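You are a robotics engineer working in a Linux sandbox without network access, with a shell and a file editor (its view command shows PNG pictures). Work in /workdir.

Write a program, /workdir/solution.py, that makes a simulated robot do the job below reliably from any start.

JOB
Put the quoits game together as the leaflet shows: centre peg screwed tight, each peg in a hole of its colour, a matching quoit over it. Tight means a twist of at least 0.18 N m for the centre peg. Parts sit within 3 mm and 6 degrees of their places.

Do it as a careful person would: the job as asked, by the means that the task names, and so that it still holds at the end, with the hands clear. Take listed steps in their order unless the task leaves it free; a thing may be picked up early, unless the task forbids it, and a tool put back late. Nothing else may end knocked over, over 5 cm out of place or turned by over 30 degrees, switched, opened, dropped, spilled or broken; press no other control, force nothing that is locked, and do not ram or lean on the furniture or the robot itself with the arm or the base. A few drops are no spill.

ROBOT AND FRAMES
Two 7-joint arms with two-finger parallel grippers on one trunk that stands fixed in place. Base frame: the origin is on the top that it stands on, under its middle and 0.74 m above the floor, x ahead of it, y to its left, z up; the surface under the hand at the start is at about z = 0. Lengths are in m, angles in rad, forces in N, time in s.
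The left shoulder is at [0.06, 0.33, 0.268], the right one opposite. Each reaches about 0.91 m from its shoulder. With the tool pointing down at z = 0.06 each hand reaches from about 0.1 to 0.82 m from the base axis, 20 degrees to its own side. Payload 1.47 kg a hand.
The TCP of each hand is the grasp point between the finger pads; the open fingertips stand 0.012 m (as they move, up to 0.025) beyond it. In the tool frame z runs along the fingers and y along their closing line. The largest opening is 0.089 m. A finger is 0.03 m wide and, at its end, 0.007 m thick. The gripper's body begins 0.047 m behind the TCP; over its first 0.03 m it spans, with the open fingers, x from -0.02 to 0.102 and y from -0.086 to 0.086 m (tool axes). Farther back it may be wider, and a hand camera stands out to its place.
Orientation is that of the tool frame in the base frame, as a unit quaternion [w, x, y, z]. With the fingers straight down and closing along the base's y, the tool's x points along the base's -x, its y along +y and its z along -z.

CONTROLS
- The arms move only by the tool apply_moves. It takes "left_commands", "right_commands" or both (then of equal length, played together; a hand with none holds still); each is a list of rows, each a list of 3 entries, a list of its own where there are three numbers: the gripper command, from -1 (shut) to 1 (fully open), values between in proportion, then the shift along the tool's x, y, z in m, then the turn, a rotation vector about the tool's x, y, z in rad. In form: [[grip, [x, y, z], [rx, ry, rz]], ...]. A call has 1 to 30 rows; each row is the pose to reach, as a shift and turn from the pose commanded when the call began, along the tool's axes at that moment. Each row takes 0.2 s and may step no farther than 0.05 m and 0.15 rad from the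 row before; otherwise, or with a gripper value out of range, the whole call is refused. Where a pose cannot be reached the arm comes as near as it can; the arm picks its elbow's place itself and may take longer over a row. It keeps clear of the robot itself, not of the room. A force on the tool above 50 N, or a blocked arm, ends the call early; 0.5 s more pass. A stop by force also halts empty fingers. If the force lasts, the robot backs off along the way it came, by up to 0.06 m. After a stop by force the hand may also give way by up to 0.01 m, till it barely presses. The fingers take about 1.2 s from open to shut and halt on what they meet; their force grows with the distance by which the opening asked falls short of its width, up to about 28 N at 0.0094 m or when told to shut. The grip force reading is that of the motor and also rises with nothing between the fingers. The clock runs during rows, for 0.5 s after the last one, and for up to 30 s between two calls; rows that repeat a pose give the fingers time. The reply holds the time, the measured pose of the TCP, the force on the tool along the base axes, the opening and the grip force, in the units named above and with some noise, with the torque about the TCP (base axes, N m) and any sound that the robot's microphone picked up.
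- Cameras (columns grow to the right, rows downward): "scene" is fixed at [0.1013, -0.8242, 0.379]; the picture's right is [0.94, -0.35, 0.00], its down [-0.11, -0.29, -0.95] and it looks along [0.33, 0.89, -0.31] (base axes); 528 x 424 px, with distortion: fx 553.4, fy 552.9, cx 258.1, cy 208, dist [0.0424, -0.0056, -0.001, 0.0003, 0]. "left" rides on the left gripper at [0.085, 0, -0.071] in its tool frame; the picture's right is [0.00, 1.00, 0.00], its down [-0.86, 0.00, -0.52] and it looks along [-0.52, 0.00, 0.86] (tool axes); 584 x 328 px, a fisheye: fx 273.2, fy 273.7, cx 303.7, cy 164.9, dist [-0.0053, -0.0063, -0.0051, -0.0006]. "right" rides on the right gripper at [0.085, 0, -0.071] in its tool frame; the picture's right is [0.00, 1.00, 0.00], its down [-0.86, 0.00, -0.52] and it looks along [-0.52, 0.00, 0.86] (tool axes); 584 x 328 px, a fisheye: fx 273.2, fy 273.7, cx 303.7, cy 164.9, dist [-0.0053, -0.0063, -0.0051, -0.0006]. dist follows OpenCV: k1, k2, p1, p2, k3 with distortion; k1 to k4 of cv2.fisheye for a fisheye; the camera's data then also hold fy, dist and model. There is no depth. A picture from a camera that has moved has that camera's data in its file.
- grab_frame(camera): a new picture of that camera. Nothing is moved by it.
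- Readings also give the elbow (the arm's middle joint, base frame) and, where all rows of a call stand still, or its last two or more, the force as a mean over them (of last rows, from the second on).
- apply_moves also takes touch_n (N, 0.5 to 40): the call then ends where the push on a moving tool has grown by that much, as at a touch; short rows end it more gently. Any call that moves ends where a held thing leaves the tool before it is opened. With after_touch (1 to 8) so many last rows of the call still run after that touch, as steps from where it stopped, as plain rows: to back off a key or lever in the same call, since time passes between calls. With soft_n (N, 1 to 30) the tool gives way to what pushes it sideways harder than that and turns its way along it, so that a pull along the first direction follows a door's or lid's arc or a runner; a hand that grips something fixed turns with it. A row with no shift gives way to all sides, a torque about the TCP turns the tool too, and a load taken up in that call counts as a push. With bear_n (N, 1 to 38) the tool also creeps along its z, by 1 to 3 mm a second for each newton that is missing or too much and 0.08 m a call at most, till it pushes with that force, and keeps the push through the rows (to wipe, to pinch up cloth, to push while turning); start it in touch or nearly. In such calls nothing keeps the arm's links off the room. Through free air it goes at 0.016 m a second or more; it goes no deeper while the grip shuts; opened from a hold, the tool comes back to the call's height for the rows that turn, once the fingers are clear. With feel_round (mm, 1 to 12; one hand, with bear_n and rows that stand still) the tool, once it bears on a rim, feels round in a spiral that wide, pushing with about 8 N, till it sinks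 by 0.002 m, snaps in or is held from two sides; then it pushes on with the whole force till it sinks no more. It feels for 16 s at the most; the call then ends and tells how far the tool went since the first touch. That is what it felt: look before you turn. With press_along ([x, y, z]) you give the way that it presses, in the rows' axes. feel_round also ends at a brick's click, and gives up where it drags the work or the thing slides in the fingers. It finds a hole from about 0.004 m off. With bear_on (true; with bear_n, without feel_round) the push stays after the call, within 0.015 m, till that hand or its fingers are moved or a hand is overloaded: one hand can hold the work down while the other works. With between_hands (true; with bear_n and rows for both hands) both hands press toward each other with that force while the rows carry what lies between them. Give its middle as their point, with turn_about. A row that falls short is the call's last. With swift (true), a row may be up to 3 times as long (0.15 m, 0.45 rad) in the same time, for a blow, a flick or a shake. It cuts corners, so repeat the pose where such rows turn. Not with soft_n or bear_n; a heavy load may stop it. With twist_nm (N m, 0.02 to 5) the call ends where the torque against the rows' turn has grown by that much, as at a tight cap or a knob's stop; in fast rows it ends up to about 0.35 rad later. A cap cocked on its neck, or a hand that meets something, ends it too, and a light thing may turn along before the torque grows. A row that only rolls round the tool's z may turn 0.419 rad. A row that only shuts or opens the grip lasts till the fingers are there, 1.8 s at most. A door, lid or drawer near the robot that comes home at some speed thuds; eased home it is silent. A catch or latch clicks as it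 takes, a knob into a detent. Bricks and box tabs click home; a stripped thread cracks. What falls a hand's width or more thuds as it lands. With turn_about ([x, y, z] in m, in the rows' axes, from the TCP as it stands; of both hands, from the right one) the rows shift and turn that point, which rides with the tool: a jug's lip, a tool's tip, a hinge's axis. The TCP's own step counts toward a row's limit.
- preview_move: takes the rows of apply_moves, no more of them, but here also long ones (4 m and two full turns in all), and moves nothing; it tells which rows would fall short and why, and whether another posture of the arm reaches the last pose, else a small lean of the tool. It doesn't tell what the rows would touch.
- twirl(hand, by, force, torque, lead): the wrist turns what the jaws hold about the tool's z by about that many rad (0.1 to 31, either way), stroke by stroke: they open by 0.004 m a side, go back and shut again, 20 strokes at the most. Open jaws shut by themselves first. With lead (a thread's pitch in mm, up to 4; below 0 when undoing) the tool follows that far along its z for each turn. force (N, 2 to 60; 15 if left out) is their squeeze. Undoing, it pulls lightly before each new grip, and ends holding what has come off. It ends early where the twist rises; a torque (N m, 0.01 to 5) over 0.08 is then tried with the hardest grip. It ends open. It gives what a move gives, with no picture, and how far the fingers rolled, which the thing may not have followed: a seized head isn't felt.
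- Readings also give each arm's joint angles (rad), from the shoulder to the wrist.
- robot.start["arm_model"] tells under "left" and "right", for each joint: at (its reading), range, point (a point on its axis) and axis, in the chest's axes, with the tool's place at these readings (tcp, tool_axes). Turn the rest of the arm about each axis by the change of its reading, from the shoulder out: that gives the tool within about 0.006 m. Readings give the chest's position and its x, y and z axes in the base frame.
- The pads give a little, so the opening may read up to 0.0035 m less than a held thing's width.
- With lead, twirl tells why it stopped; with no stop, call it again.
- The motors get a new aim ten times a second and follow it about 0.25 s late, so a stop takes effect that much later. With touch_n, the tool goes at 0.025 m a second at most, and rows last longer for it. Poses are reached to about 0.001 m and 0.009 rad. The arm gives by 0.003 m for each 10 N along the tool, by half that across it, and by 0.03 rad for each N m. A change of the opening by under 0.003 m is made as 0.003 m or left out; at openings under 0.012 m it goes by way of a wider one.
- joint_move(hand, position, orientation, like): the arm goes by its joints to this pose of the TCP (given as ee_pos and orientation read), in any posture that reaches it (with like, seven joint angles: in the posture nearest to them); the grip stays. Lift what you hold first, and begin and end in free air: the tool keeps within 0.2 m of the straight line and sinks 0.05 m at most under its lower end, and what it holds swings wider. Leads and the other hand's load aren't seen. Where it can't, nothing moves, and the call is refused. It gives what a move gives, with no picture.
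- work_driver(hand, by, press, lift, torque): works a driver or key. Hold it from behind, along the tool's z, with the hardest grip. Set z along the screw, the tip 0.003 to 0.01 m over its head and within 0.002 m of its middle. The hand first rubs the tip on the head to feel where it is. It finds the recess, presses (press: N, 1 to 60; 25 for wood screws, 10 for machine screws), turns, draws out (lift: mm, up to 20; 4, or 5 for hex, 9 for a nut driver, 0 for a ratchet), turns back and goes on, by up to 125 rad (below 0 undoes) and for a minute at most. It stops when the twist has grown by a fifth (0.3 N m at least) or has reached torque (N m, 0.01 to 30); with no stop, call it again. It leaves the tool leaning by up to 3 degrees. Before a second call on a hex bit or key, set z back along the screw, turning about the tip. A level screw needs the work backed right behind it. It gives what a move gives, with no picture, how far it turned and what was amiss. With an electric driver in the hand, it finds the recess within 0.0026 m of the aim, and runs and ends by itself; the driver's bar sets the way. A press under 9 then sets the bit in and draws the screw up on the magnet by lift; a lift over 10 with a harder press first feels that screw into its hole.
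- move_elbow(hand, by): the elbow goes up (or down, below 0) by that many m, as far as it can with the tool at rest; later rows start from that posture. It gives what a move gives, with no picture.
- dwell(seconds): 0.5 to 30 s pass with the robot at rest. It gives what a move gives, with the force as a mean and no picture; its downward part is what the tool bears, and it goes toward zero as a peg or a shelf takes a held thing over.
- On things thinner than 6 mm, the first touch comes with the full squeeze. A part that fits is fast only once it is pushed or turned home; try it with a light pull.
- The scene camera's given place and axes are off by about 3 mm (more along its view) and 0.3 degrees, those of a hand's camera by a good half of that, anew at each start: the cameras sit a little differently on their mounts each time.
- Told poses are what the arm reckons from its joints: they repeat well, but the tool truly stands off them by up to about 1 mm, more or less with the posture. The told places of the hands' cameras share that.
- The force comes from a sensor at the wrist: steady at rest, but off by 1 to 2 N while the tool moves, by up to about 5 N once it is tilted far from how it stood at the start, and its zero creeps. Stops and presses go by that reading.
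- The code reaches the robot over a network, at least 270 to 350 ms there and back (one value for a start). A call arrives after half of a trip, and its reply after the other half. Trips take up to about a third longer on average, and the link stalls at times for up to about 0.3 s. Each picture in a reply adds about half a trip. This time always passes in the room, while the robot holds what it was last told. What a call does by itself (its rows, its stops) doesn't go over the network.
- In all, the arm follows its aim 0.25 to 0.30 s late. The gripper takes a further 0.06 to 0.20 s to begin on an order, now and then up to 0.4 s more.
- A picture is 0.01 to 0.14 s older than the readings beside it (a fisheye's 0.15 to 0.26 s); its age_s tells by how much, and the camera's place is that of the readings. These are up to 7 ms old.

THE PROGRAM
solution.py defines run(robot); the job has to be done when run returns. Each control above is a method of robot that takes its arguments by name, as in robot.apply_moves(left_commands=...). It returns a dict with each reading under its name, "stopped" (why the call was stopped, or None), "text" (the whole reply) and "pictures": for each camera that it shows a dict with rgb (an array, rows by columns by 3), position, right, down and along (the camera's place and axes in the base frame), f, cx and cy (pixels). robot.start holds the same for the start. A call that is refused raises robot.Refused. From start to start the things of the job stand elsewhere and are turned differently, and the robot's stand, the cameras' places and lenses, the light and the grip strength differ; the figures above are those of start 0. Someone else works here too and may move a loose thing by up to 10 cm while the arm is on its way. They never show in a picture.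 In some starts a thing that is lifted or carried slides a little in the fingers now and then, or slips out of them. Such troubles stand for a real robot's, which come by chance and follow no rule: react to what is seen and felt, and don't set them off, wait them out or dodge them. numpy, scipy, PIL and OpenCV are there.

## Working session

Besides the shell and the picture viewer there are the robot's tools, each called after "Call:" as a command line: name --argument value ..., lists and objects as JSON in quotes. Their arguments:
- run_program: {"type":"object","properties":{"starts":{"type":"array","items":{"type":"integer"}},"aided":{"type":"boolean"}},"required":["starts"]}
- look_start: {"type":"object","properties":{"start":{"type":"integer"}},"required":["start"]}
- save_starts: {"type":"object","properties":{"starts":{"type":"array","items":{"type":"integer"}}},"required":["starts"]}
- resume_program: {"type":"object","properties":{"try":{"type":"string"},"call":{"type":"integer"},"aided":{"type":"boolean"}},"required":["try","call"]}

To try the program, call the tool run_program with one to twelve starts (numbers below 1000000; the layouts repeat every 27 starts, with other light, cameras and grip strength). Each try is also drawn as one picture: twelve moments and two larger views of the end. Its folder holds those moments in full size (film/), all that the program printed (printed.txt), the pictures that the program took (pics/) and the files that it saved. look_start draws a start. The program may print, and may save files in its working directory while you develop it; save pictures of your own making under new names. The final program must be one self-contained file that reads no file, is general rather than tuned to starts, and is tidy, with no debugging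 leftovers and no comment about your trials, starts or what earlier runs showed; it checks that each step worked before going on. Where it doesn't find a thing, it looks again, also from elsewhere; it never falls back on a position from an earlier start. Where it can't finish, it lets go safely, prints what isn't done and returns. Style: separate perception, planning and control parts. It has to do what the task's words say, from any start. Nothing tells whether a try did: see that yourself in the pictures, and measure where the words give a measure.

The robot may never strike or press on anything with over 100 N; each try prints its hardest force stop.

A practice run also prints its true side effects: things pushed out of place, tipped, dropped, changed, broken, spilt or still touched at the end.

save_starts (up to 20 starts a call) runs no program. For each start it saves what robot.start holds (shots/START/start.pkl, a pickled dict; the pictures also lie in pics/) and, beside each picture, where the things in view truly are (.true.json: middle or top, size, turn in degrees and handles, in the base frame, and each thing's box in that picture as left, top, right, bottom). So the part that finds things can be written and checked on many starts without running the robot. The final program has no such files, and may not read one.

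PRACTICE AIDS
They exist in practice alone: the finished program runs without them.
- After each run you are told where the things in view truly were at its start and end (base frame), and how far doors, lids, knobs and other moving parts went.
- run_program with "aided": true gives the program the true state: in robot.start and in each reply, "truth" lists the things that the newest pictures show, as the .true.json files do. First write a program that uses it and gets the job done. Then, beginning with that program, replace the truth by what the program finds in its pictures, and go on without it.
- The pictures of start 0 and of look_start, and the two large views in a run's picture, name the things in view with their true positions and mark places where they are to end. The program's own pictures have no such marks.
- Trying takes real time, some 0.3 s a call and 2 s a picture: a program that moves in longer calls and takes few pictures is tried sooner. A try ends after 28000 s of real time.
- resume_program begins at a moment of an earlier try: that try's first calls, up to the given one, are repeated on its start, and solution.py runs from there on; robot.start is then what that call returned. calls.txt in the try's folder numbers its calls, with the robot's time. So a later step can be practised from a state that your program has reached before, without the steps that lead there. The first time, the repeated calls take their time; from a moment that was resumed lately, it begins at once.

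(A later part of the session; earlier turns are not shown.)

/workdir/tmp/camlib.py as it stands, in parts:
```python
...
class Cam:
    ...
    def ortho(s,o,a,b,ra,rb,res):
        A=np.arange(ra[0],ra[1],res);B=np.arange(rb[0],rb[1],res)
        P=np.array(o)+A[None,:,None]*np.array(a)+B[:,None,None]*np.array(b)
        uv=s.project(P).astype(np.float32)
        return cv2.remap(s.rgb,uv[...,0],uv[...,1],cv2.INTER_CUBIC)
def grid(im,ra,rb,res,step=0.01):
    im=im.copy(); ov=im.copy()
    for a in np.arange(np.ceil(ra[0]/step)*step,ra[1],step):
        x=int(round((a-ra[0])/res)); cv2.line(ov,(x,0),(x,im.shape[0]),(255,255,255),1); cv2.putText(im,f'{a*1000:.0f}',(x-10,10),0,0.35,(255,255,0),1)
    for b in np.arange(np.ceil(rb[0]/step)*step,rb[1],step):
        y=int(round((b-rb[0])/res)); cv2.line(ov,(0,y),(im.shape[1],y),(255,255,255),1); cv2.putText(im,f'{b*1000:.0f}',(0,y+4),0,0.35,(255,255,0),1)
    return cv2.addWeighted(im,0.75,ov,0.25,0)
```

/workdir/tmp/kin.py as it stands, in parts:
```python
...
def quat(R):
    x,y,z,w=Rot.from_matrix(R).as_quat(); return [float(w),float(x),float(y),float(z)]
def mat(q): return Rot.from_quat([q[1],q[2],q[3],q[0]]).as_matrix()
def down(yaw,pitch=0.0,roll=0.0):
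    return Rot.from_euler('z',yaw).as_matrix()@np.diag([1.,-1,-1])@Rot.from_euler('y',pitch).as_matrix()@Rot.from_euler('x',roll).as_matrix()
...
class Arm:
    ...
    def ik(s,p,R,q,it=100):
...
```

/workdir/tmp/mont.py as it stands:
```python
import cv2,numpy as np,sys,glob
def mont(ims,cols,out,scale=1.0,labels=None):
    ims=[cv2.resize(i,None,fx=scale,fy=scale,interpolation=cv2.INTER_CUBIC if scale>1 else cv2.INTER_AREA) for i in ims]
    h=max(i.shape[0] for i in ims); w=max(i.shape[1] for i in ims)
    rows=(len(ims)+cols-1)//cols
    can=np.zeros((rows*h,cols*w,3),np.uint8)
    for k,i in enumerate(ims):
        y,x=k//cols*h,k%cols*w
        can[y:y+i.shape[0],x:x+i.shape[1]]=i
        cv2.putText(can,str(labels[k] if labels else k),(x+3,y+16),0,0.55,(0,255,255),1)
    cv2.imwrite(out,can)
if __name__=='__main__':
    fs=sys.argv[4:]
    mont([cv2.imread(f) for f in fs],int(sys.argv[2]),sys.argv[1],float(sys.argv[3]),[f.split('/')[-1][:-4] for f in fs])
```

View /workdir/tmp/a.jpg

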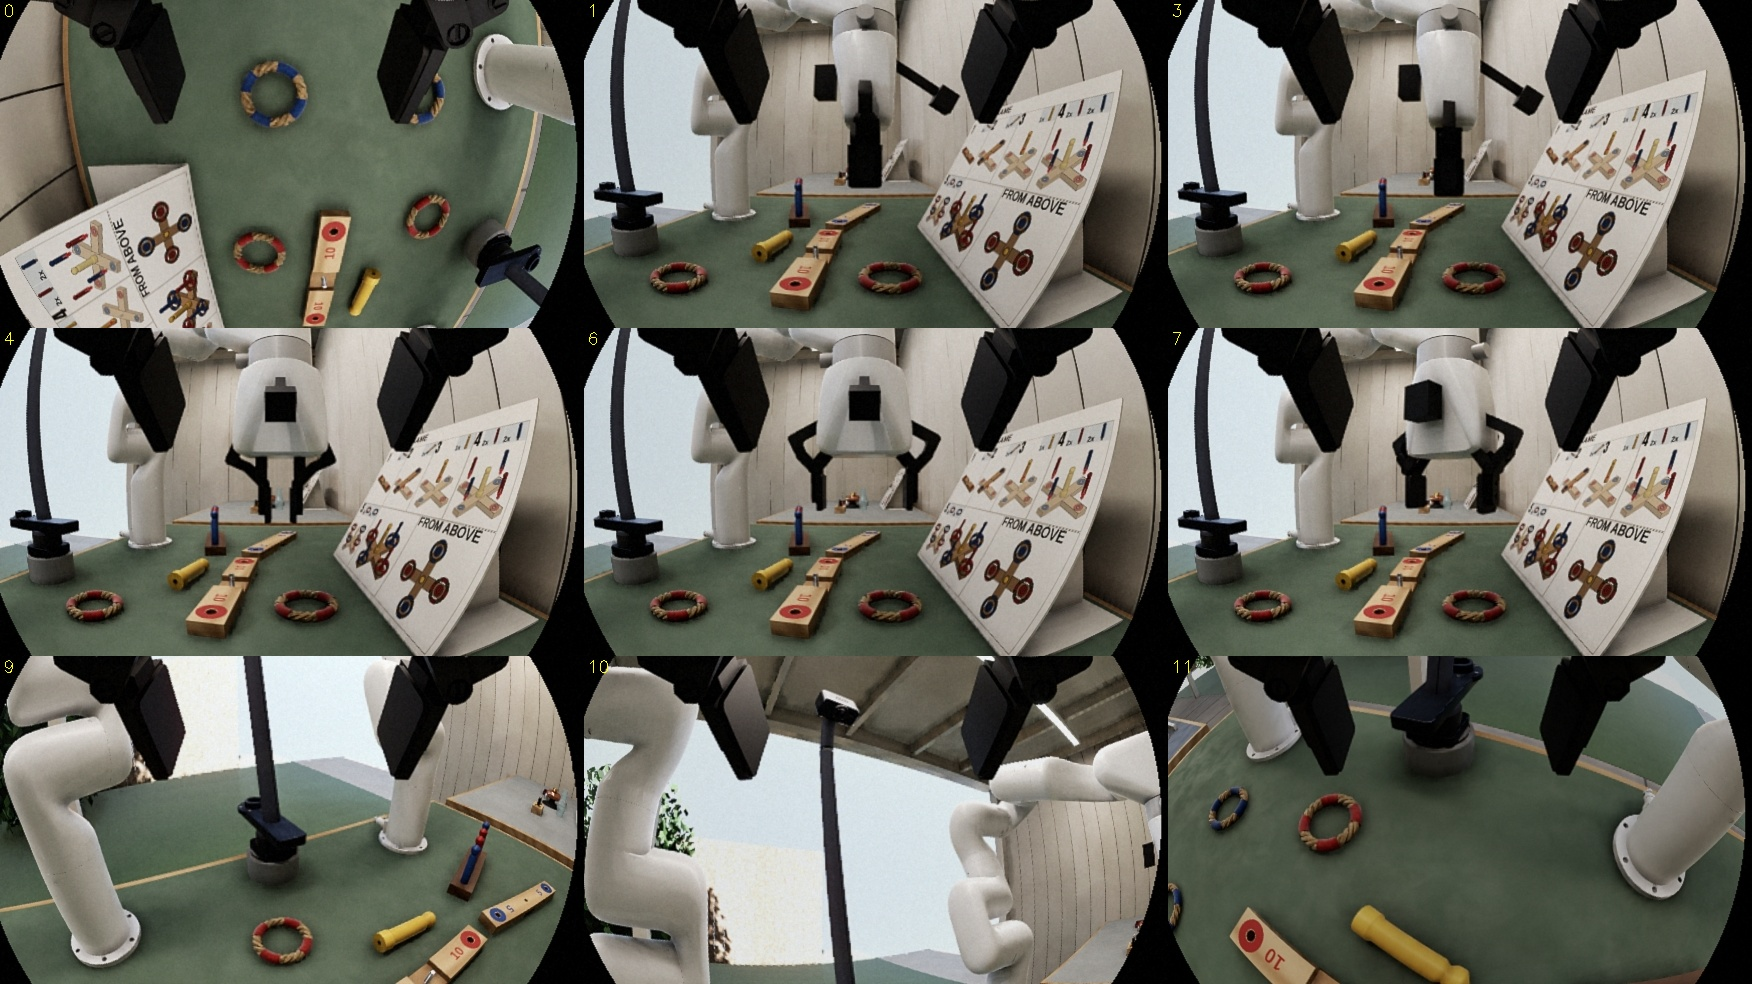

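```bash
cd /workdir; python3 - <<'EOF'
import pickle,sys;sys.path.insert(0,'tmp')
from camlib import *
from kin import *
log=pickle.load(open('runs/005_start0/log.pkl','rb'))
out=[]
for i,ax in [(3,0),(4,1),(6,1)]:
    c=Cam(log[i][2]);s=log[i][1];R=mat(s['left_orientation']);p=np.array(s['left_ee_pos'])
    ra=(-0.11,0.11);rb=(-0.2,0.04);res=0.0004
    im=c.ortho(p,R[:,ax],R[:,2],ra,rb,res); im=(255*(im/255.)**0.6).astype(np.uint8)
    out.append(grid(im,ra,rb,res,0.02)); print(s['left_finger_gap'])
out2=[]
for i,rb,ra,res in [(1,(-0.22,0.02),(-0.11,0.11),0.0004),(9,(-0.22,0.02),(-0.11,0.11),0.0004),(10,(-1.2,0.0),(-0.55,0.55),0.002)]:
    c=Cam(log[i][2]); d=c.p*[1,1,0];d/=np.linalg.norm(d)
    im=c.ortho([0,0,0],[d[1],-d[0],0],[0,0,-1],ra,rb,res); im=(255*(im/255.)**0.6).astype(np.uint8); print(d)
    out2.append(grid(im,ra,rb,res,res*50)[:600,:550])
cv2.imwrite('tmp/a.jpg',np.vstack([np.hstack([o[:600,:550] for o in out]),np.hstack(out2)])[...,::-1])
EOF
```

```text
0.0203
0.0203
0.0887
[ 0.76315928 -0.64621042  0.        ]
[ 0.8897638  -0.45642127  0.        ]
[ 0.89050015 -0.45498296  0.        ]
```

View /workdir/tmp/a.jpg

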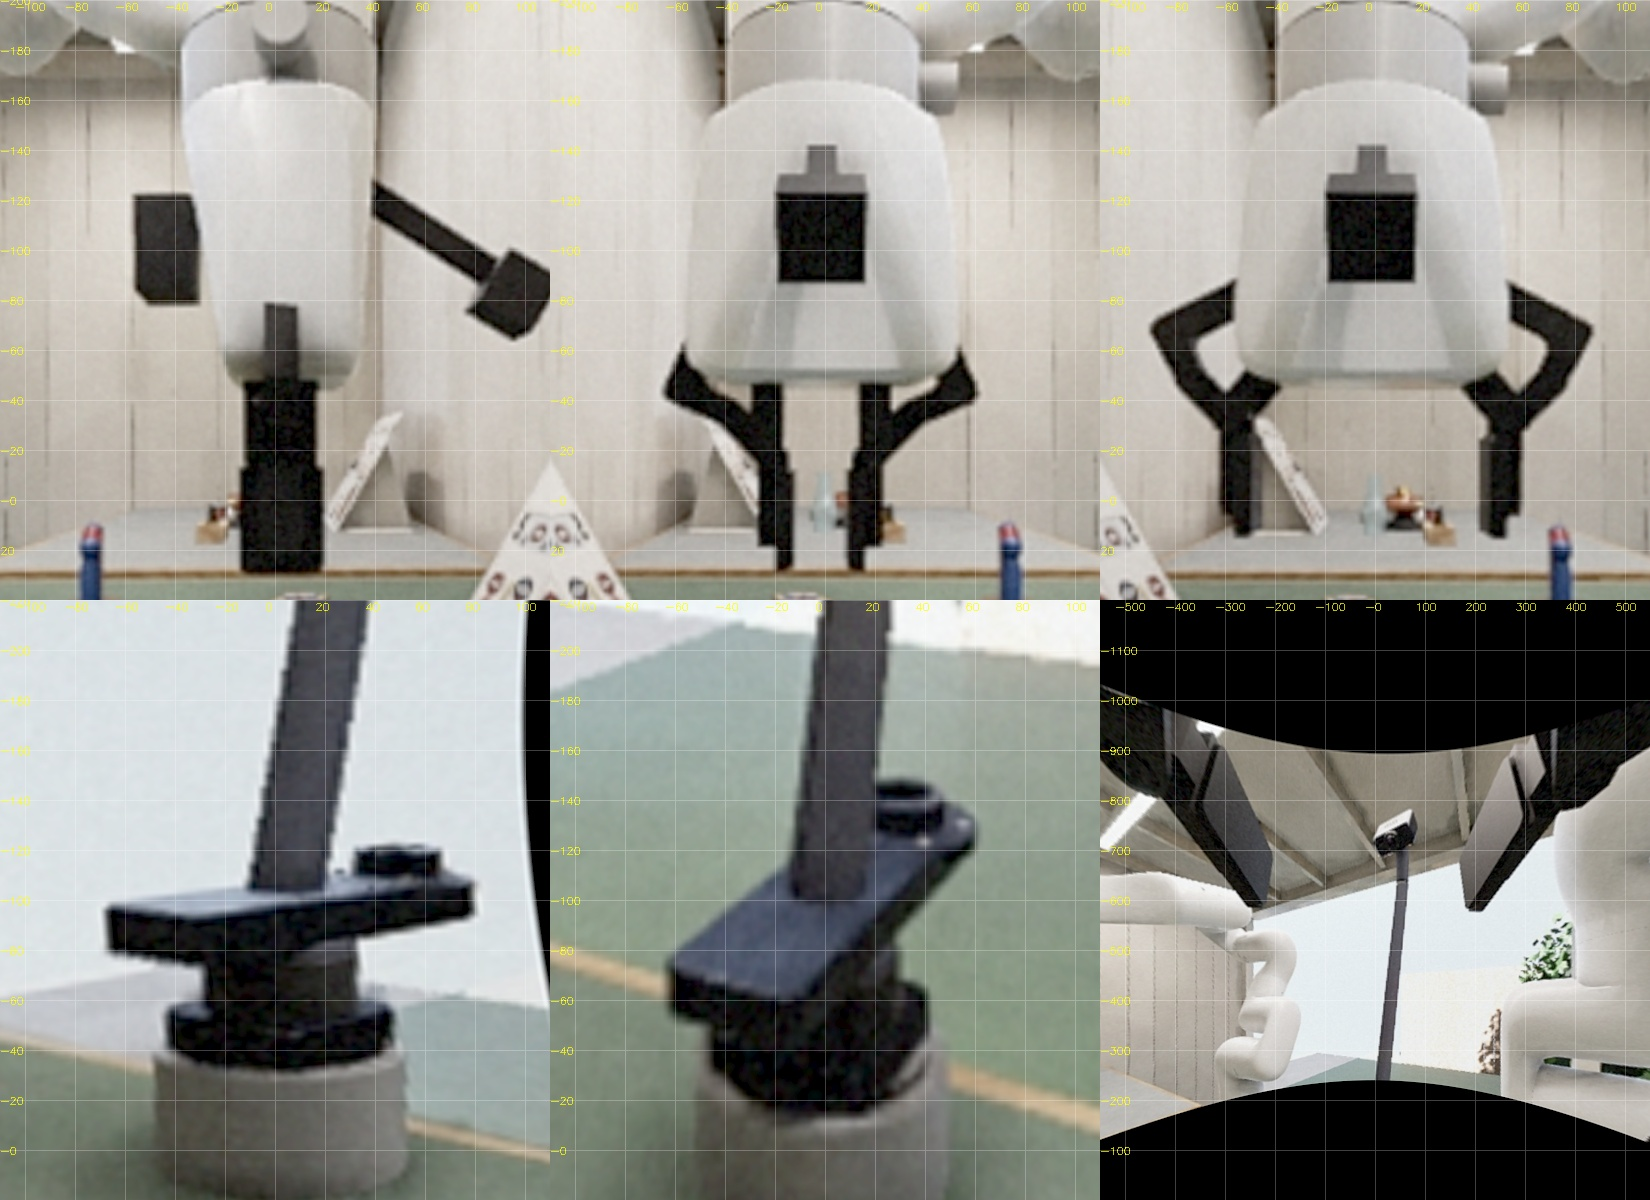

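```bash
cd /workdir
cat > tmp/exp.py <<'EOF'
import pickle
def run(robot):
    st=dict(robot.start); log=[]
    arms={h:Arm(robot.start,h) for h in ('left','right')}
    G={'left':1,'right':1}
    def rep(tag,h,r):
        st.update(r)
        extra={k:v for k,v in r.items() if not any(k.startswith(x) for x in ('left_','right_','chest','truth','pictures','text','stopped','time_s'))}
        print(tag,h[0],r[h+'_ee_pos'],'F',r.get(h+'_mean force',r[h+'_wrist_force']),'M',r[h+'_moment'],'gap',r[h+'_finger_gap'],r[h+'_grip_force'],r['stopped'] or '',extra or '')
    def pose(h): return np.array(st[h+'_ee_pos']),mat(st[h+'_orientation'])
    def jm(h,p,R):
        sg=1 if h=='right' else -1
        b=np.arctan2(p[1]+0.33*sg,p[0]-0.06)
        q,e=arms[h].ik(np.array(p),R,[sg*b,0.2,0,1.8,0,1.0,0])
        assert e[0]<1e-3,(p,e)
        st.update(robot.joint_move(hand=h,position=list(map(float,p)),orientation=quat(R),like=list(map(float,q[0]))))
    def mv(h,p,R=None,step=0.03,tag=None,hold=0,**kw):
        p0,R0=pose(h); R=R0 if R is None else R
        d=R0.T@(np.array(p)-p0); w=Rot.from_matrix(R0.T@R).as_rotvec()
        n=int(max(1,np.ceil(np.linalg.norm(d)/step),np.ceil(np.linalg.norm(w)/0.13)))
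        rows=[[G[h],list(map(float,d*min(1,(i+1)/n))),list(map(float,w*min(1,(i+1)/n)))] for i in range(n+hold)]
        r=robot.apply_moves(**{h+'_commands':rows},**kw); st.update(r)
        if tag or r['stopped']: rep(tag,h,r)
    def up(h,dz,**kw): mv(h,pose(h)[0]+[0,0,dz],**kw)
    def grip(h,gap,tag=None):
        G[h]=float(np.clip(gap/0.0887*2-1,-1,1)); r=robot.apply_moves(**{h+'_commands':[[G[h],[0,0,0],[0,0,0]]]*2}); st.update(r)
        if tag: rep(tag,h,r)
    def still(h,tag,n=3,**kw): rep(tag,h,robot.apply_moves(**{h+'_commands':[[G[h],[0,0,0],[0,0,0]]]*n},**kw))
    def pic(c,tag=''):
        r=robot.grab_frame(camera=c); st['truth']=r['truth']; log.append((c,{k:v for k,v in st.items() if k!='pictures'},r['pictures'][c],tag))
    def truth(c,name):
        pic(c,name); T=[t for t in st['truth'] if t['name']==name]; print('  truth',[(t['centre'],t['yaw'],t['tilt']) for t in T]); return T
    def exact(h,p,R):
        for i in range(2):
            mv(h,p,R,hold=1)
            print('   err',np.round((pose(h)[0]-p)*1000,1),np.round(Rot.from_matrix(pose(h)[1]@R.T).as_rotvec(),4))
    S=np.array([0.335,-0.145,0]); r='right'; l='left'; Z=np.array([0,0,1.])
    try:
        up(r,0.08)
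        R=down(np.radians(87)); p=np.array([0.346,0.04,0.028])-0.045*R[:,0]
        jm(r,p+0.12*Z,R); grip(r,0.07); mv(r,p,R); grip(r,0,'grip lower'); up(r,0.08,tag='lifted',hold=2); truth(r,'lower bar')
        R=down(np.radians(90)); p=S+0.028*Z-0.045*R[:,0]
        jm(r,p+0.08*Z,R); mv(r,p+0.006*Z,R); up(r,-0.012,step=0.002,touch_n=3,tag='touch'); grip(r,0.07); up(r,0.1); truth(r,'lower bar')
        jm(r,[0.2,-0.55,0.3],down(-1))
        R=down(np.radians(69)); p=np.array([0.403,0.347,0.028])-0.045*R[:,0]
        jm(l,p+0.15*Z,R); grip(l,0.07); mv(l,p,R); grip(l,0,'grip upper'); up(l,0.15,tag='lifted',hold=2); truth(l,'upper bar')
        R=down(0); p=S+0.028*Z-0.045*R[:,0]
        jm(l,p+0.12*Z,R); exact(l,p+0.03*Z,R); truth(l,'upper bar'); truth(l,'lower bar')
        up(l,-0.035,step=0.002,touch_n=3,tag='touch'); pic(l,'bar touch')
        if pose(l)[0][2]>0.031: still(l,'feel',bear_n=8,feel_round=4)
        up(l,-0.03,step=0.002,touch_n=8,tag='touch')
        grip(l,0.07); up(l,0.12); truth(l,'upper bar'); truth(l,'lower bar')
        u=np.array([np.cos(np.radians(81)),np.sin(np.radians(81)),0])
        R=down(np.radians(261),np.radians(45)); print(R.round(2))
        c=np.array([0.265,0.09,0.014]); p=c+0.01*u+0.003*Z-0.012*R[:,2]+0.008*Z
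        jm(l,p-0.12*R[:,2]+0.1*Z,R); grip(l,0.05); mv(l,p+0.07*Z,R); pic(l,'cpeg hover'); mv(l,p,R,touch_n=5); grip(l,0,'grip cpeg'); up(l,0.16,tag='lifted',hold=2); truth(l,'centre peg')
        off=R.T@(c-p)
        R2=down(np.radians(100),np.radians(-45)); c2=np.array([0.40,0.12,0.0585]); p2=c2-R2@off
        jm(l,p2+0.1*Z,R2); mv(l,p2+0.01*Z,R2); truth(l,'centre peg'); up(l,-0.02,step=0.002,touch_n=3,tag='stand'); grip(l,0.06); mv(l,pose(l)[0]-0.07*R2[:,2]); up(l,0.12)
        T=truth(l,'centre peg')[0]
        R=down(0); p=np.array(T['centre'][:2]+[0.097])
        jm(l,p+0.08*Z,R); pic(l,'standing'); exact(l,p,R); pic(l,'around'); grip(l,0,'grip cpeg'); up(l,0.08); truth(l,'centre peg')
        T=truth(l,'upper bar')
        R=down(np.radians(-45)); p=S+(0.097+0.032)*Z
        jm(l,p+0.05*Z,R); exact(l,p+0.006*Z,R); truth(l,'centre peg')
        up(l,-0.02,step=0.002,touch_n=3,tag='on stud'); truth(l,'centre peg')
        still(l,'feel',bear_n=6,feel_round=4); truth(l,'centre peg')
        for i in range(3):
            rep('twirl',l,robot.twirl(hand=l,by=25,force=20,torque=0.25,lead=1.25)); truth(l,'centre peg'); truth(l,'upper bar')
    finally:
        pickle.dump(log,open('log.pkl','wb'))
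EOF
cat tmp/kin.py tmp/exp.py > solution.py
```

```text
(no output)
```

Call:
run_program --starts '[0]' --aided true

```text
start 0: the program ran to its end; ended at 345 s after 75 calls; force stops 0; side effects: none; picture: runs/006_start0/film.png
truly, at the start (base frame, m): lower bar middle [0.346, 0.04, 0.016], turned -93.0 degrees; upper bar middle [0.403, 0.347, 0.01], turned 69.0 degrees; blue peg middle [0.232, 0.422, 0.055], turned -77.0 degrees; blue quoit middle [0.226, -0.275, 0.007], turned -162.0 degrees; red peg middle [0.243, 0.373, 0.055], turned -77.0 degrees; red quoit middle [0.17, -0.075, 0.007], turned -144.0 degrees; red peg middle [0.254, 0.325, 0.055], turned -77.0 degrees; red quoit middle [0.455, -0.017, 0.007], turned -57.0 degrees; blue peg middle [0.265, 0.276, 0.055], turned -77.0 degrees; blue quoit middle [0.428, -0.267, 0.007], turned -28.0 degrees; centre peg middle [0.265, 0.09, 0.014], turned 81.0 degrees; leaflet middle [0.643, 0.04, 0.133], turned -89.0 degrees; peg holder middle [0.248, 0.349, 0.011], turned -77.0 degrees
truly, at the end (base frame, m): lower bar middle [0.342, -0.137, 0.016], turned 6.0 degrees; upper bar middle [0.342, -0.137, 0.01], turned 97.0 degrees; blue peg middle [0.232, 0.422, 0.055], turned -77.0 degrees; blue quoit middle [0.222, -0.276, 0.007], turned -157.0 degrees; red peg middle [0.243, 0.373, 0.055], turned -77.0 degrees; red quoit middle [0.168, -0.072, 0.007], turned -142.0 degrees; red peg middle [0.254, 0.325, 0.055], turned -77.0 degrees; red quoit middle [0.477, -0.014, 0.007], turned -42.0 degrees; blue peg middle [0.265, 0.276, 0.055], turned -77.0 degrees; blue quoit middle [0.415, -0.301, 0.007], turned -5.0 degrees; centre peg middle [0.342, -0.137, 0.079], turned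 148.0 degrees; leaflet middle [0.643, 0.04, 0.133], turned -89.0 degrees
 [-0.54, -0.13, -0.99] M [-0.07, -0.02, 0.03] gap 0.0249 28.1  {"left joints allow a turn about the tool's z of": [2.618, -5.061]}
  truth [([0.265, 0.091, 0.174], 54.0, 92)]
  truth [([0.4, 0.119, 0.07], 101.0, 2)]
stand l [0.3973, 0.1386, 0.0765] F [-0.2, -0.2, 0.0] M [0.03, -0.03, 0.04] gap 0.0249 27.9 stopped in row 8 (left hand): the force on the tool changed by as much as was asked; the commanded pose now lies on the row's line, as far along as the tool got {"left joints allow a turn about the tool's z of": [3.665, -2.269]}
  truth [([0.4, 0.121, 0.059], 101.0, 0)]
   err [-0.3  0.3 -0.4] [-0.006  0.006  0.008]
   err [-0.2  0.1  1. ] [ 0.004  0.002 -0.002]
grip cpeg l [0.3997, 0.1212, 0.0979] F [-0.61, -0.15, 0.44] M [0.01, -0.11, -0.01] gap 0.0243 27.9  {"left joints allow a turn about the tool's z of": [3.491, -2.443]}
  truth [([0.4, 0.121, 0.138], 101.0, 0)]
  truth [([0.334, -0.143, 0.01], -1.0, 0)]
   err [-1.2 -1.8  0.3] [ 0.0011 -0.0026 -0.005 ]
   err [ 0.5  0.  -0.1] [0.0023 0.0055 0.004 ]
  truth [([0.336, -0.146, 0.096], 56.0, 1)]
on stud l [0.3356, -0.1451, 0.1295] F [-0.6, -0.5, 0.6] M [0.03, -0.12, 0.0] gap 0.0243 27.7 stopped in row 6 (left hand): the force on the tool changed by as much as was asked; the commanded pose now lies on the row's line, as far along as the tool got {"left joints allow a turn about the tool's z of": [3.491, -2.967]}
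  truth [([0.336, -0.146, 0.091], 56.0, 1)]
feel l [0.3366, -0.14, 0.1225] F [-0.69, -0.08, 4.92] M [0.04, -0.08, 0.0] gap 0.0243 28.0 stopped in row 3 (left hand): it sank and bears again, or is held from two sides; the commanded pose is now the measured one {"left joints allow a turn about the tool's z of": [3.491, -2.967], 'the left tool went since the first touch': [0.0008, 0.0054, -0.0071]}
  truth [([0.337, -0.141, 0.083], 56.0, 0)]
twirl l [0.3369, -0.137, 0.1206] F [-0.37, -0.37, -0.27] M [0.04, 0.0, -0.01] gap 0.0372 0.1  {'fingers rolled': 18.85, 'strokes': 7}
  truth [([0.337, -0.137, 0.08], 55.0, 0)]
  truth [([0.337, -0.137, 0.01], -7.0, 0)]
twirl l [0.3391, -0.1359, 0.1193] F [-0.48, -0.68, 0.24] M [0.09, -0.06, -0.01] gap 0.0365 0.1  {'fingers rolled': 10.926, 'strokes': 7}
  truth [([0.338, -0.137, 0.079], 69.0, 0)]
  truth [([0.338, -0.137, 0.01], 17.0, 0)]
twirl l [0.3414, -0.1352, 0.1211] F [-0.12, -0.53, 0.19] M [0.09, -0.02, -0.01] gap 0.0376 0.1  {'fingers rolled': 17.802, 'strokes': 8}
  truth [([0.342, -0.137, 0.079], 148.0, 0)]
  truth [([0.342, -0.137, 0.01], 97.0, 0)]
```

```bash
cd /workdir; cat $(ls -d runs/* | tail -1)/printed.txt | cut -c1-420
```

```text
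grip lower r [0.3431, -0.0049, 0.0281] F [-0.07, 0.02, 0.21] M [0.09, 0.07, 0.02] gap 0.0448 27.7  {"right joints allow a turn about the tool's z of": [4.538, -3.142]}
lifted r [0.3439, -0.0053, 0.1081] F [-0.25, -0.22, -1.49] M [-0.06, -0.02, 0.0] gap 0.0448 27.2  {"right joints allow a turn about the tool's z of": [3.665, -2.443]}
  truth [([0.346, 0.04, 0.096], -93.0, 0)]
touch r [0.3347, -0.1899, 0.0299] F [0.0, -0.5, -0.9] M [0.08, 0.02, 0.04] gap 0.0448 27.6 stopped in row 5 (right hand): the force on the tool changed by as much as was asked; the commanded pose now lies on the row's line, as far along as the tool got {"right joints allow a turn about the tool's z of": [4.189, -1.92]}
  truth [([0.335, -0.145, 0.016], -90.0, 0)]
grip upper l [0.3869, 0.306, 0.0284] F [-0.69, -0.27, 0.48] M [0.04, -0.13, 0.03] gap 0.0452 27.2  {"left joints allow a turn about the tool's z of": [4.363, -1.745]}
lifted l [0.3868, 0.3065, 0.1786] F [-0.49, -0.2, -1.26] M [-0.03, 0.01, 0.0] gap 0.0448 27.4  {"left joints allow a turn about the tool's z of": [5.236, -2.618]}
  truth [([0.403, 0.348, 0.157], 69.0, 3)]
   err [-0.5 -1.2  0.1] [-0.006 -0.002  0.002]
   err [-0.1 -0.2  0.7] [ 0.004 -0.002 -0.006]
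  truth [([0.334, -0.146, 0.038], 0.0, 3)]
  truth [([0.335, -0.145, 0.016], -90.0, 0)]
touch l [0.2904, -0.1452, 0.0322] F [-0.3, -0.2, -0.7] M [0.07, -0.16, 0.05] gap 0.0448 27.2 stopped in row 16 (left hand): the force on the tool changed by as much as was asked; the commanded pose now lies on the row's line, as far along as the tool got {"left joints allow a turn about the tool's z of": [4.887, -2.618]}
feel l [0.2915, -0.1424, 0.0249] F [-0.78, 0.12, 6.1] M [0.14, 0.02, -0.08] gap 0.0448 27.4  {"left joints allow a turn about the tool's z of": [4.887, -2.618], 'the left tool went since the first touch': [0.0013, 0.003, -0.0043]}
touch l [0.2905, -0.1416, 0.0246] F [0.3, 0.0, 1.5] M [0.06, -0.1, -0.01] gap 0.0448 27.6 stopped in row 3 (left hand): the force on the tool changed by as much as was asked; the commanded pose now lies on the row's line, as far along as the tool got {"left joints allow a turn about the tool's z of": [4.887, -2.618]}
  truth [([0.334, -0.143, 0.01], -1.0, 0)]
  truth [([0.334, -0.143, 0.016], -91.0, 0)]
[[-0.11 -0.99 -0.11]
 [-0.7   0.16 -0.7 ]
 [ 0.71  0.   -0.71]]
grip cpeg l [0.2678, 0.1082, 0.0336] F [-0.45, -0.11, -0.53] M [-0.07, -0.05, 0.07] gap 0.0249 27.9  {"left joints allow a turn about the tool's z of": [0.349, -5.76]}
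lifted l [0.2677, 0.1088, 0.1938] F [-0.54, -0.13, -0.99] M [-0.07, -0.02, 0.03] gap 0.0249 28.1  {"left joints allow a turn about the tool's z of": [2.618, -5.061]}
  truth [([0.265, 0.091, 0.174], 54.0, 92)]
  truth [([0.4, 0.119, 0.07], 101.0, 2)]
stand l [0.3973, 0.1386, 0.0765] F [-0.2, -0.2, 0.0] M [0.03, -0.03, 0.04] gap 0.0249 27.9 stopped in row 8 (left hand): the force on the tool changed by as much as was asked; the commanded pose now lies on the row's line, as far along as the tool got {"left joints allow a turn about the tool's z of": [3.665, -2.269]}
  truth [([0.4, 0.121, 0.059], 101.0, 0)]
   err [-0.3  0.3 -0.4] [-0.006  0.006  0.008]
   err [-0.2  0.1  1. ] [ 0.004  0.002 -0.002]
grip cpeg l [0.3997, 0.1212, 0.0979] F [-0.61, -0.15, 0.44] M [0.01, -0.11, -0.01] gap 0.0243 27.9  {"left joints allow a turn about the tool's z of": [3.491, -2.443]}
  truth [([0.4, 0.121, 0.138], 101.0, 0)]
  truth [([0.334, -0.143, 0.01], -1.0, 0)]
   err [-1.2 -1.8  0.3] [ 0.0011 -0.0026 -0.005 ]
   err [ 0.5  0.  -0.1] [0.0023 0.0055 0.004 ]
  truth [([0.336, -0.146, 0.096], 56.0, 1)]
on stud l [0.3356, -0.1451, 0.1295] F [-0.6, -0.5, 0.6] M [0.03, -0.12, 0.0] gap 0.0243 27.7 stopped in row 6 (left hand): the force on the tool changed by as much as was asked; the commanded pose now lies on the row's line, as far along as the tool got {"left joints allow a turn about the tool's z of": [3.491, -2.967]}
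  truth [([0.336, -0.146, 0.091], 56.0, 1)]
feel l [0.3366, -0.14, 0.1225] F [-0.69, -0.08, 4.92] M [0.04, -0.08, 0.0] gap 0.0243 28.0 stopped in row 3 (left hand): it sank and bears again, or is held from two sides; the commanded pose is now the measured one {"left joints allow a turn about the tool's z of": [3.491, -2.967], 'the left tool went since the first touch': [0.0008, 0.0054, -0.0071]}
  truth [([0.337, -0.141, 0.083], 56.0, 0)]
twirl l [0.3369, -0.137, 0.1206] F [-0.37, -0.37, -0.27] M [0.04, 0.0, -0.01] gap 0.0372 0.1  {'fingers rolled': 18.85, 'strokes': 7}
  truth [([0.337, -0.137, 0.08], 55.0, 0)]
  truth [([0.337, -0.137, 0.01], -7.0, 0)]
twirl l [0.3391, -0.1359, 0.1193] F [-0.48, -0.68, 0.24] M [0.09, -0.06, -0.01] gap 0.0365 0.1  {'fingers rolled': 10.926, 'strokes': 7}
  truth [([0.338, -0.137, 0.079], 69.0, 0)]
  truth [([0.338, -0.137, 0.01], 17.0, 0)]
twirl l [0.3414, -0.1352, 0.1211] F [-0.12, -0.53, 0.19] M [0.09, -0.02, -0.01] gap 0.0376 0.1  {'fingers rolled': 17.802, 'strokes': 8}
  truth [([0.342, -0.137, 0.079], 148.0, 0)]
  truth [([0.342, -0.137, 0.01], 97.0, 0)]
```

```bash
cd /workdir; tail -22 runs/006_start0/calls.txt | cut -c1-60 | paste - - -; python3 -c "
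import pickle,sys;sys.path.insert(0,'tmp')
from mont import *
log=pickle.load(open('runs/006_start0/log.pkl','rb'))
print([(i,l[3]) for i,l in enumerate(log)])
ids=[0,3,5,6,8,10,12,13,15,17,18,19]
mont([log[i][2]['rgb'][...,::-1].copy() for i in ids],3,'tmp/a.jpg',1.0,ids)
"
```

```text
54 116.1 s grab_frame	55 118.4 s apply_moves	56 119.9 s apply_moves
57 120.3 s grab_frame	58 120.8 s grab_frame	59 123.6 s joint_move
60 126.0 s apply_moves	61 127.3 s apply_moves	62 127.7 s grab_frame
63 129.9 s apply_moves	64 130.2 s grab_frame	65 137.2 s apply_moves
66 137.6 s grab_frame	67 202.8 s twirl	68 203.2 s grab_frame
69 203.7 s grab_frame	70 273.8 s twirl	71 274.1 s grab_frame
72 274.7 s grab_frame	73 343.7 s twirl	74 344.1 s grab_frame
75 344.6 s grab_frame		
[(0, 'lower bar'), (1, 'lower bar'), (2, 'upper bar'), (3, 'upper bar'), (4, 'lower bar'), (5, 'bar touch'), (6, 'upper bar'), (7, 'lower bar'), (8, 'cpeg hover'), (9, 'centre peg'), (10, 'centre peg'), (11, 'centre peg'), (12, 'standing'), (13, 'around'), (14, 'centre peg'), (15, 'upper bar'), (16, 'centre peg'), (17, 'centre peg'), (18, 'centre peg'), (19, 'centre peg'), (20, 'upper bar'), (21, 'centre peg'), (22, 'upper bar'), (23, 'centre peg'), (24, 'upper bar')]
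```

View /workdir/tmp/a.jpg

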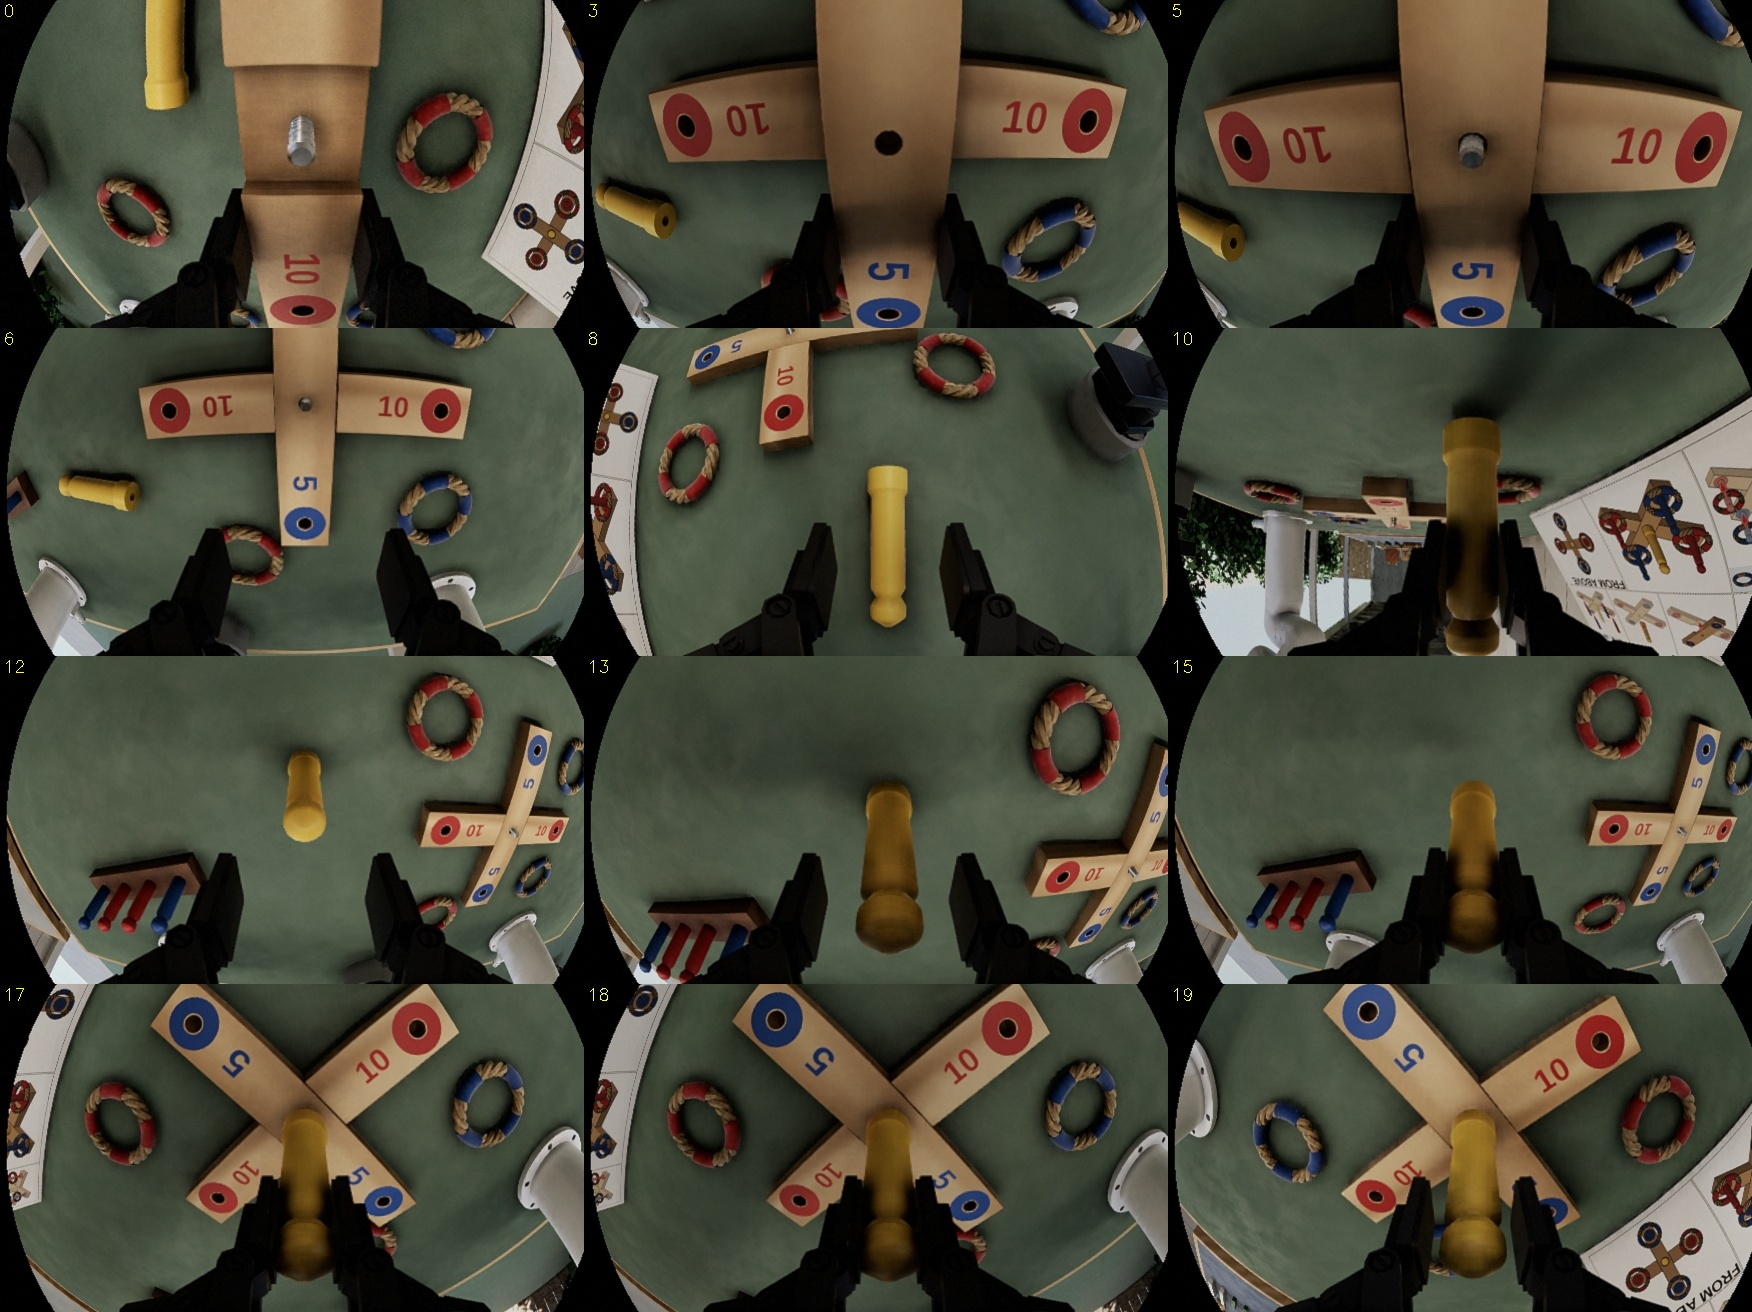

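```bash
cd /workdir
python3 - <<'EOF'
s=open('/workdir/tmp/exp.py').read()
head=s[:s.index("    try:\n        up(r,0.08)")]
head=head.replace("Arm(robot.start,h)","Arm(pickle.load(open('/workdir/shots/0/start.pkl','rb')),h)")
open('/workdir/tmp/exphead.py','w').write(head)
EOF
cat > tmp/body.py <<'EOF'
    def turn(h,a,step,tag,**kw):
        n=int(np.ceil(abs(a)/step)); rep(tag,h,robot.apply_moves(**{h+'_commands':[[G[h],[0,0,0],[0,0,a*(i+1)/n]] for i in range(n)]},**kw)); print('      t',st['time_s'],'j7',st[h+'_joint angles'][6])
    try:
        G[l]=-1
        for i in range(8):
            st.update(robot.apply_moves(right_commands=[[1,[0.0003 if i<4 else 0,0,0],[0,0,0]]])); print(st['right_ee_pos'],st['right_orientation'],st['time_s'])
        for i in range(4):
            st.update(robot.apply_moves(right_commands=[[1,[-0.001,0,0],[0,0,0]]])); print(st['right_ee_pos'],st['right_orientation'],st['time_s'])
        for i in range(3):
            st.update(robot.dwell(seconds=1)); print(st['right_ee_pos'],st['right_orientation'],st['time_s'])
        still(l,'bear',n=5,bear_n=8); truth(l,'centre peg')
        turn(l,2.5,0.3,'turn',bear_n=10,twist_nm=0.15); truth(l,'centre peg'); truth(l,'upper bar')
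        for i in range(7):
            grip(l,0.036); turn(l,-4.5 ,0.4,'back'); grip(l,0)
            turn(l,4.5,0.3,'turn',bear_n=12,twist_nm=0.15); s=st['stopped']; truth(l,'centre peg'); truth(l,'upper bar')
            if s: break
        for i in range(6):
            turn(l,0.1,0.02,'tighten',bear_n=15,twist_nm=0.5)
        truth(l,'centre peg'); truth(l,'upper bar')
    finally:
        pickle.dump(log,open('log.pkl','wb'))
EOF
cat tmp/kin.py tmp/exphead.py tmp/body.py > solution.py
```

```text
(no output)
```

Call:
resume_program --try "runs/006_start0" --call 63 --aided true

```text
start 0: the program ran to its end; ended at 258 s after 70 calls; force stops 0; side effects: quoit post is still touched; picture: runs/007_start0/film.png
truly, at the start (base frame, m): lower bar middle [0.346, 0.04, 0.016], turned -93.0 degrees; upper bar middle [0.403, 0.347, 0.01], turned 69.0 degrees; blue peg middle [0.232, 0.422, 0.055], turned -77.0 degrees; blue quoit middle [0.226, -0.275, 0.007], turned -162.0 degrees; red peg middle [0.243, 0.373, 0.055], turned -77.0 degrees; red quoit middle [0.17, -0.075, 0.007], turned -144.0 degrees; red peg middle [0.254, 0.325, 0.055], turned -77.0 degrees; red quoit middle [0.455, -0.017, 0.007], turned -57.0 degrees; blue peg middle [0.265, 0.276, 0.055], turned -77.0 degrees; blue quoit middle [0.428, -0.267, 0.007], turned -28.0 degrees; centre peg middle [0.265, 0.09, 0.014], turned 81.0 degrees; leaflet middle [0.643, 0.04, 0.133], turned -89.0 degrees; peg holder middle [0.248, 0.349, 0.011], turned -77.0 degrees
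truly, at the end (base frame, m): lower bar middle [0.336, -0.147, 0.016], turned -92.0 degrees; upper bar middle [0.336, -0.147, 0.01], turned -2.0 degrees; blue peg middle [0.232, 0.422, 0.055], turned -77.0 degrees; blue quoit middle [0.226, -0.275, 0.007], turned -162.0 degrees; red peg middle [0.243, 0.373, 0.055], turned -77.0 degrees; red quoit middle [0.17, -0.075, 0.007], turned -144.0 degrees; red peg middle [0.254, 0.325, 0.055], turned -77.0 degrees; red quoit middle [0.455, -0.017, 0.007], turned -57.0 degrees; blue peg middle [0.265, 0.276, 0.055], turned -77.0 degrees; blue quoit middle [0.428, -0.267, 0.007], turned -28.0 degrees; centre peg middle [0.336, -0.147, 0.079], turned -90.0 degrees; leaflet middle [0.643, 0.04, 0.133], turned -89.0 degrees
.09, -0.01] gap 0.0365 0.1  {"left joints allow a turn about the tool's z of": [5.934, -1.396]}
      t 211.2 j7 2.246
turn l [0.3356, -0.1455, 0.0904] F [-2.0, 3.9, 12.2] M [0.07, -0.16, 0.02] gap 0.0249 27.6  {"left joints allow a turn about the tool's z of": [1.396, -5.411]}
      t 217.1 j7 -1.902
  truth [([0.336, -0.146, 0.08], -53.0, 0)]
  truth [([0.336, -0.146, 0.01], -2.0, 0)]
back l [0.3364, -0.1465, 0.0914] F [-0.9, 0.4, 8.8] M [0.04, -0.09, -0.01] gap 0.0355 0.2  {"left joints allow a turn about the tool's z of": [5.934, -0.873]}
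      t 223.5 j7 2.244
turn l [0.3364, -0.1462, 0.0905] F [-0.4, 1.5, 9.7] M [0.02, -0.31, 0.02] gap 0.0249 28.2  {"left joints allow a turn about the tool's z of": [1.396, -5.934]}
      t 230.6 j7 -1.899
  truth [([0.336, -0.147, 0.08], -56.0, 0)]
  truth [([0.336, -0.147, 0.01], -2.0, 0)]
back l [0.3362, -0.147, 0.0913] F [-1.7, 0.6, 9.9] M [0.05, -0.13, -0.02] gap 0.0365 0.1  {"left joints allow a turn about the tool's z of": [5.934, -0.873]}
      t 237.6 j7 2.25
turn l [0.3363, -0.1463, 0.0902] F [-0.5, 2.7, 12.2] M [0.16, -0.14, 0.02] gap 0.0249 28.1  {"left joints allow a turn about the tool's z of": [1.396, -5.934]}
      t 244.2 j7 -1.897
  truth [([0.336, -0.147, 0.079], -56.0, 0)]
  truth [([0.336, -0.147, 0.01], -2.0, 0)]
tighten l [0.3363, -0.1464, 0.0902] F [-1.9, 4.7, 15.8] M [0.2, -0.05, 0.03] gap 0.0249 28.0  {"left joints allow a turn about the tool's z of": [1.396, -5.934]}
      t 247.2 j7 -1.99
tighten l [0.3363, -0.1464, 0.0902] F [-1.5, 3.4, 14.0] M [0.24, -0.18, 0.02] gap 0.0249 27.8  {"left joints allow a turn about the tool's z of": [1.222, -5.585]}
      t 249.2 j7 -2.077
tighten l [0.3363, -0.1465, 0.0902] F [-1.7, 4.3, 16.5] M [0.23, -0.11, 0.02] gap 0.0249 28.2  {"left joints allow a turn about the tool's z of": [1.047, -6.109]}
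      t 251.1 j7 -2.168
tighten l [0.3363, -0.1465, 0.0902] F [-1.5, 4.4, 16.2] M [0.18, -0.07, 0.02] gap 0.0249 28.2  {"left joints allow a turn about the tool's z of": [1.047, -6.283]}
      t 253.1 j7 -2.265
tighten l [0.3362, -0.1466, 0.0901] F [-0.9, 3.6, 13.9] M [0.2, -0.1, 0.01] gap 0.0249 27.7  {"left joints allow a turn about the tool's z of": [0.873, -6.283]}
      t 255.0 j7 -2.351
tighten l [0.3362, -0.1466, 0.0901] F [-1.0, 0.8, 13.4] M [0.31, -0.09, 0.02] gap 0.0249 27.8  {"left joints allow a turn about the tool's z of": [0.873, -6.283]}
      t 256.9 j7 -2.443
  truth [([0.336, -0.147, 0.079], -90.0, 0)]
  truth [([0.336, -0.147, 0.01], -2.0, 0)]
```

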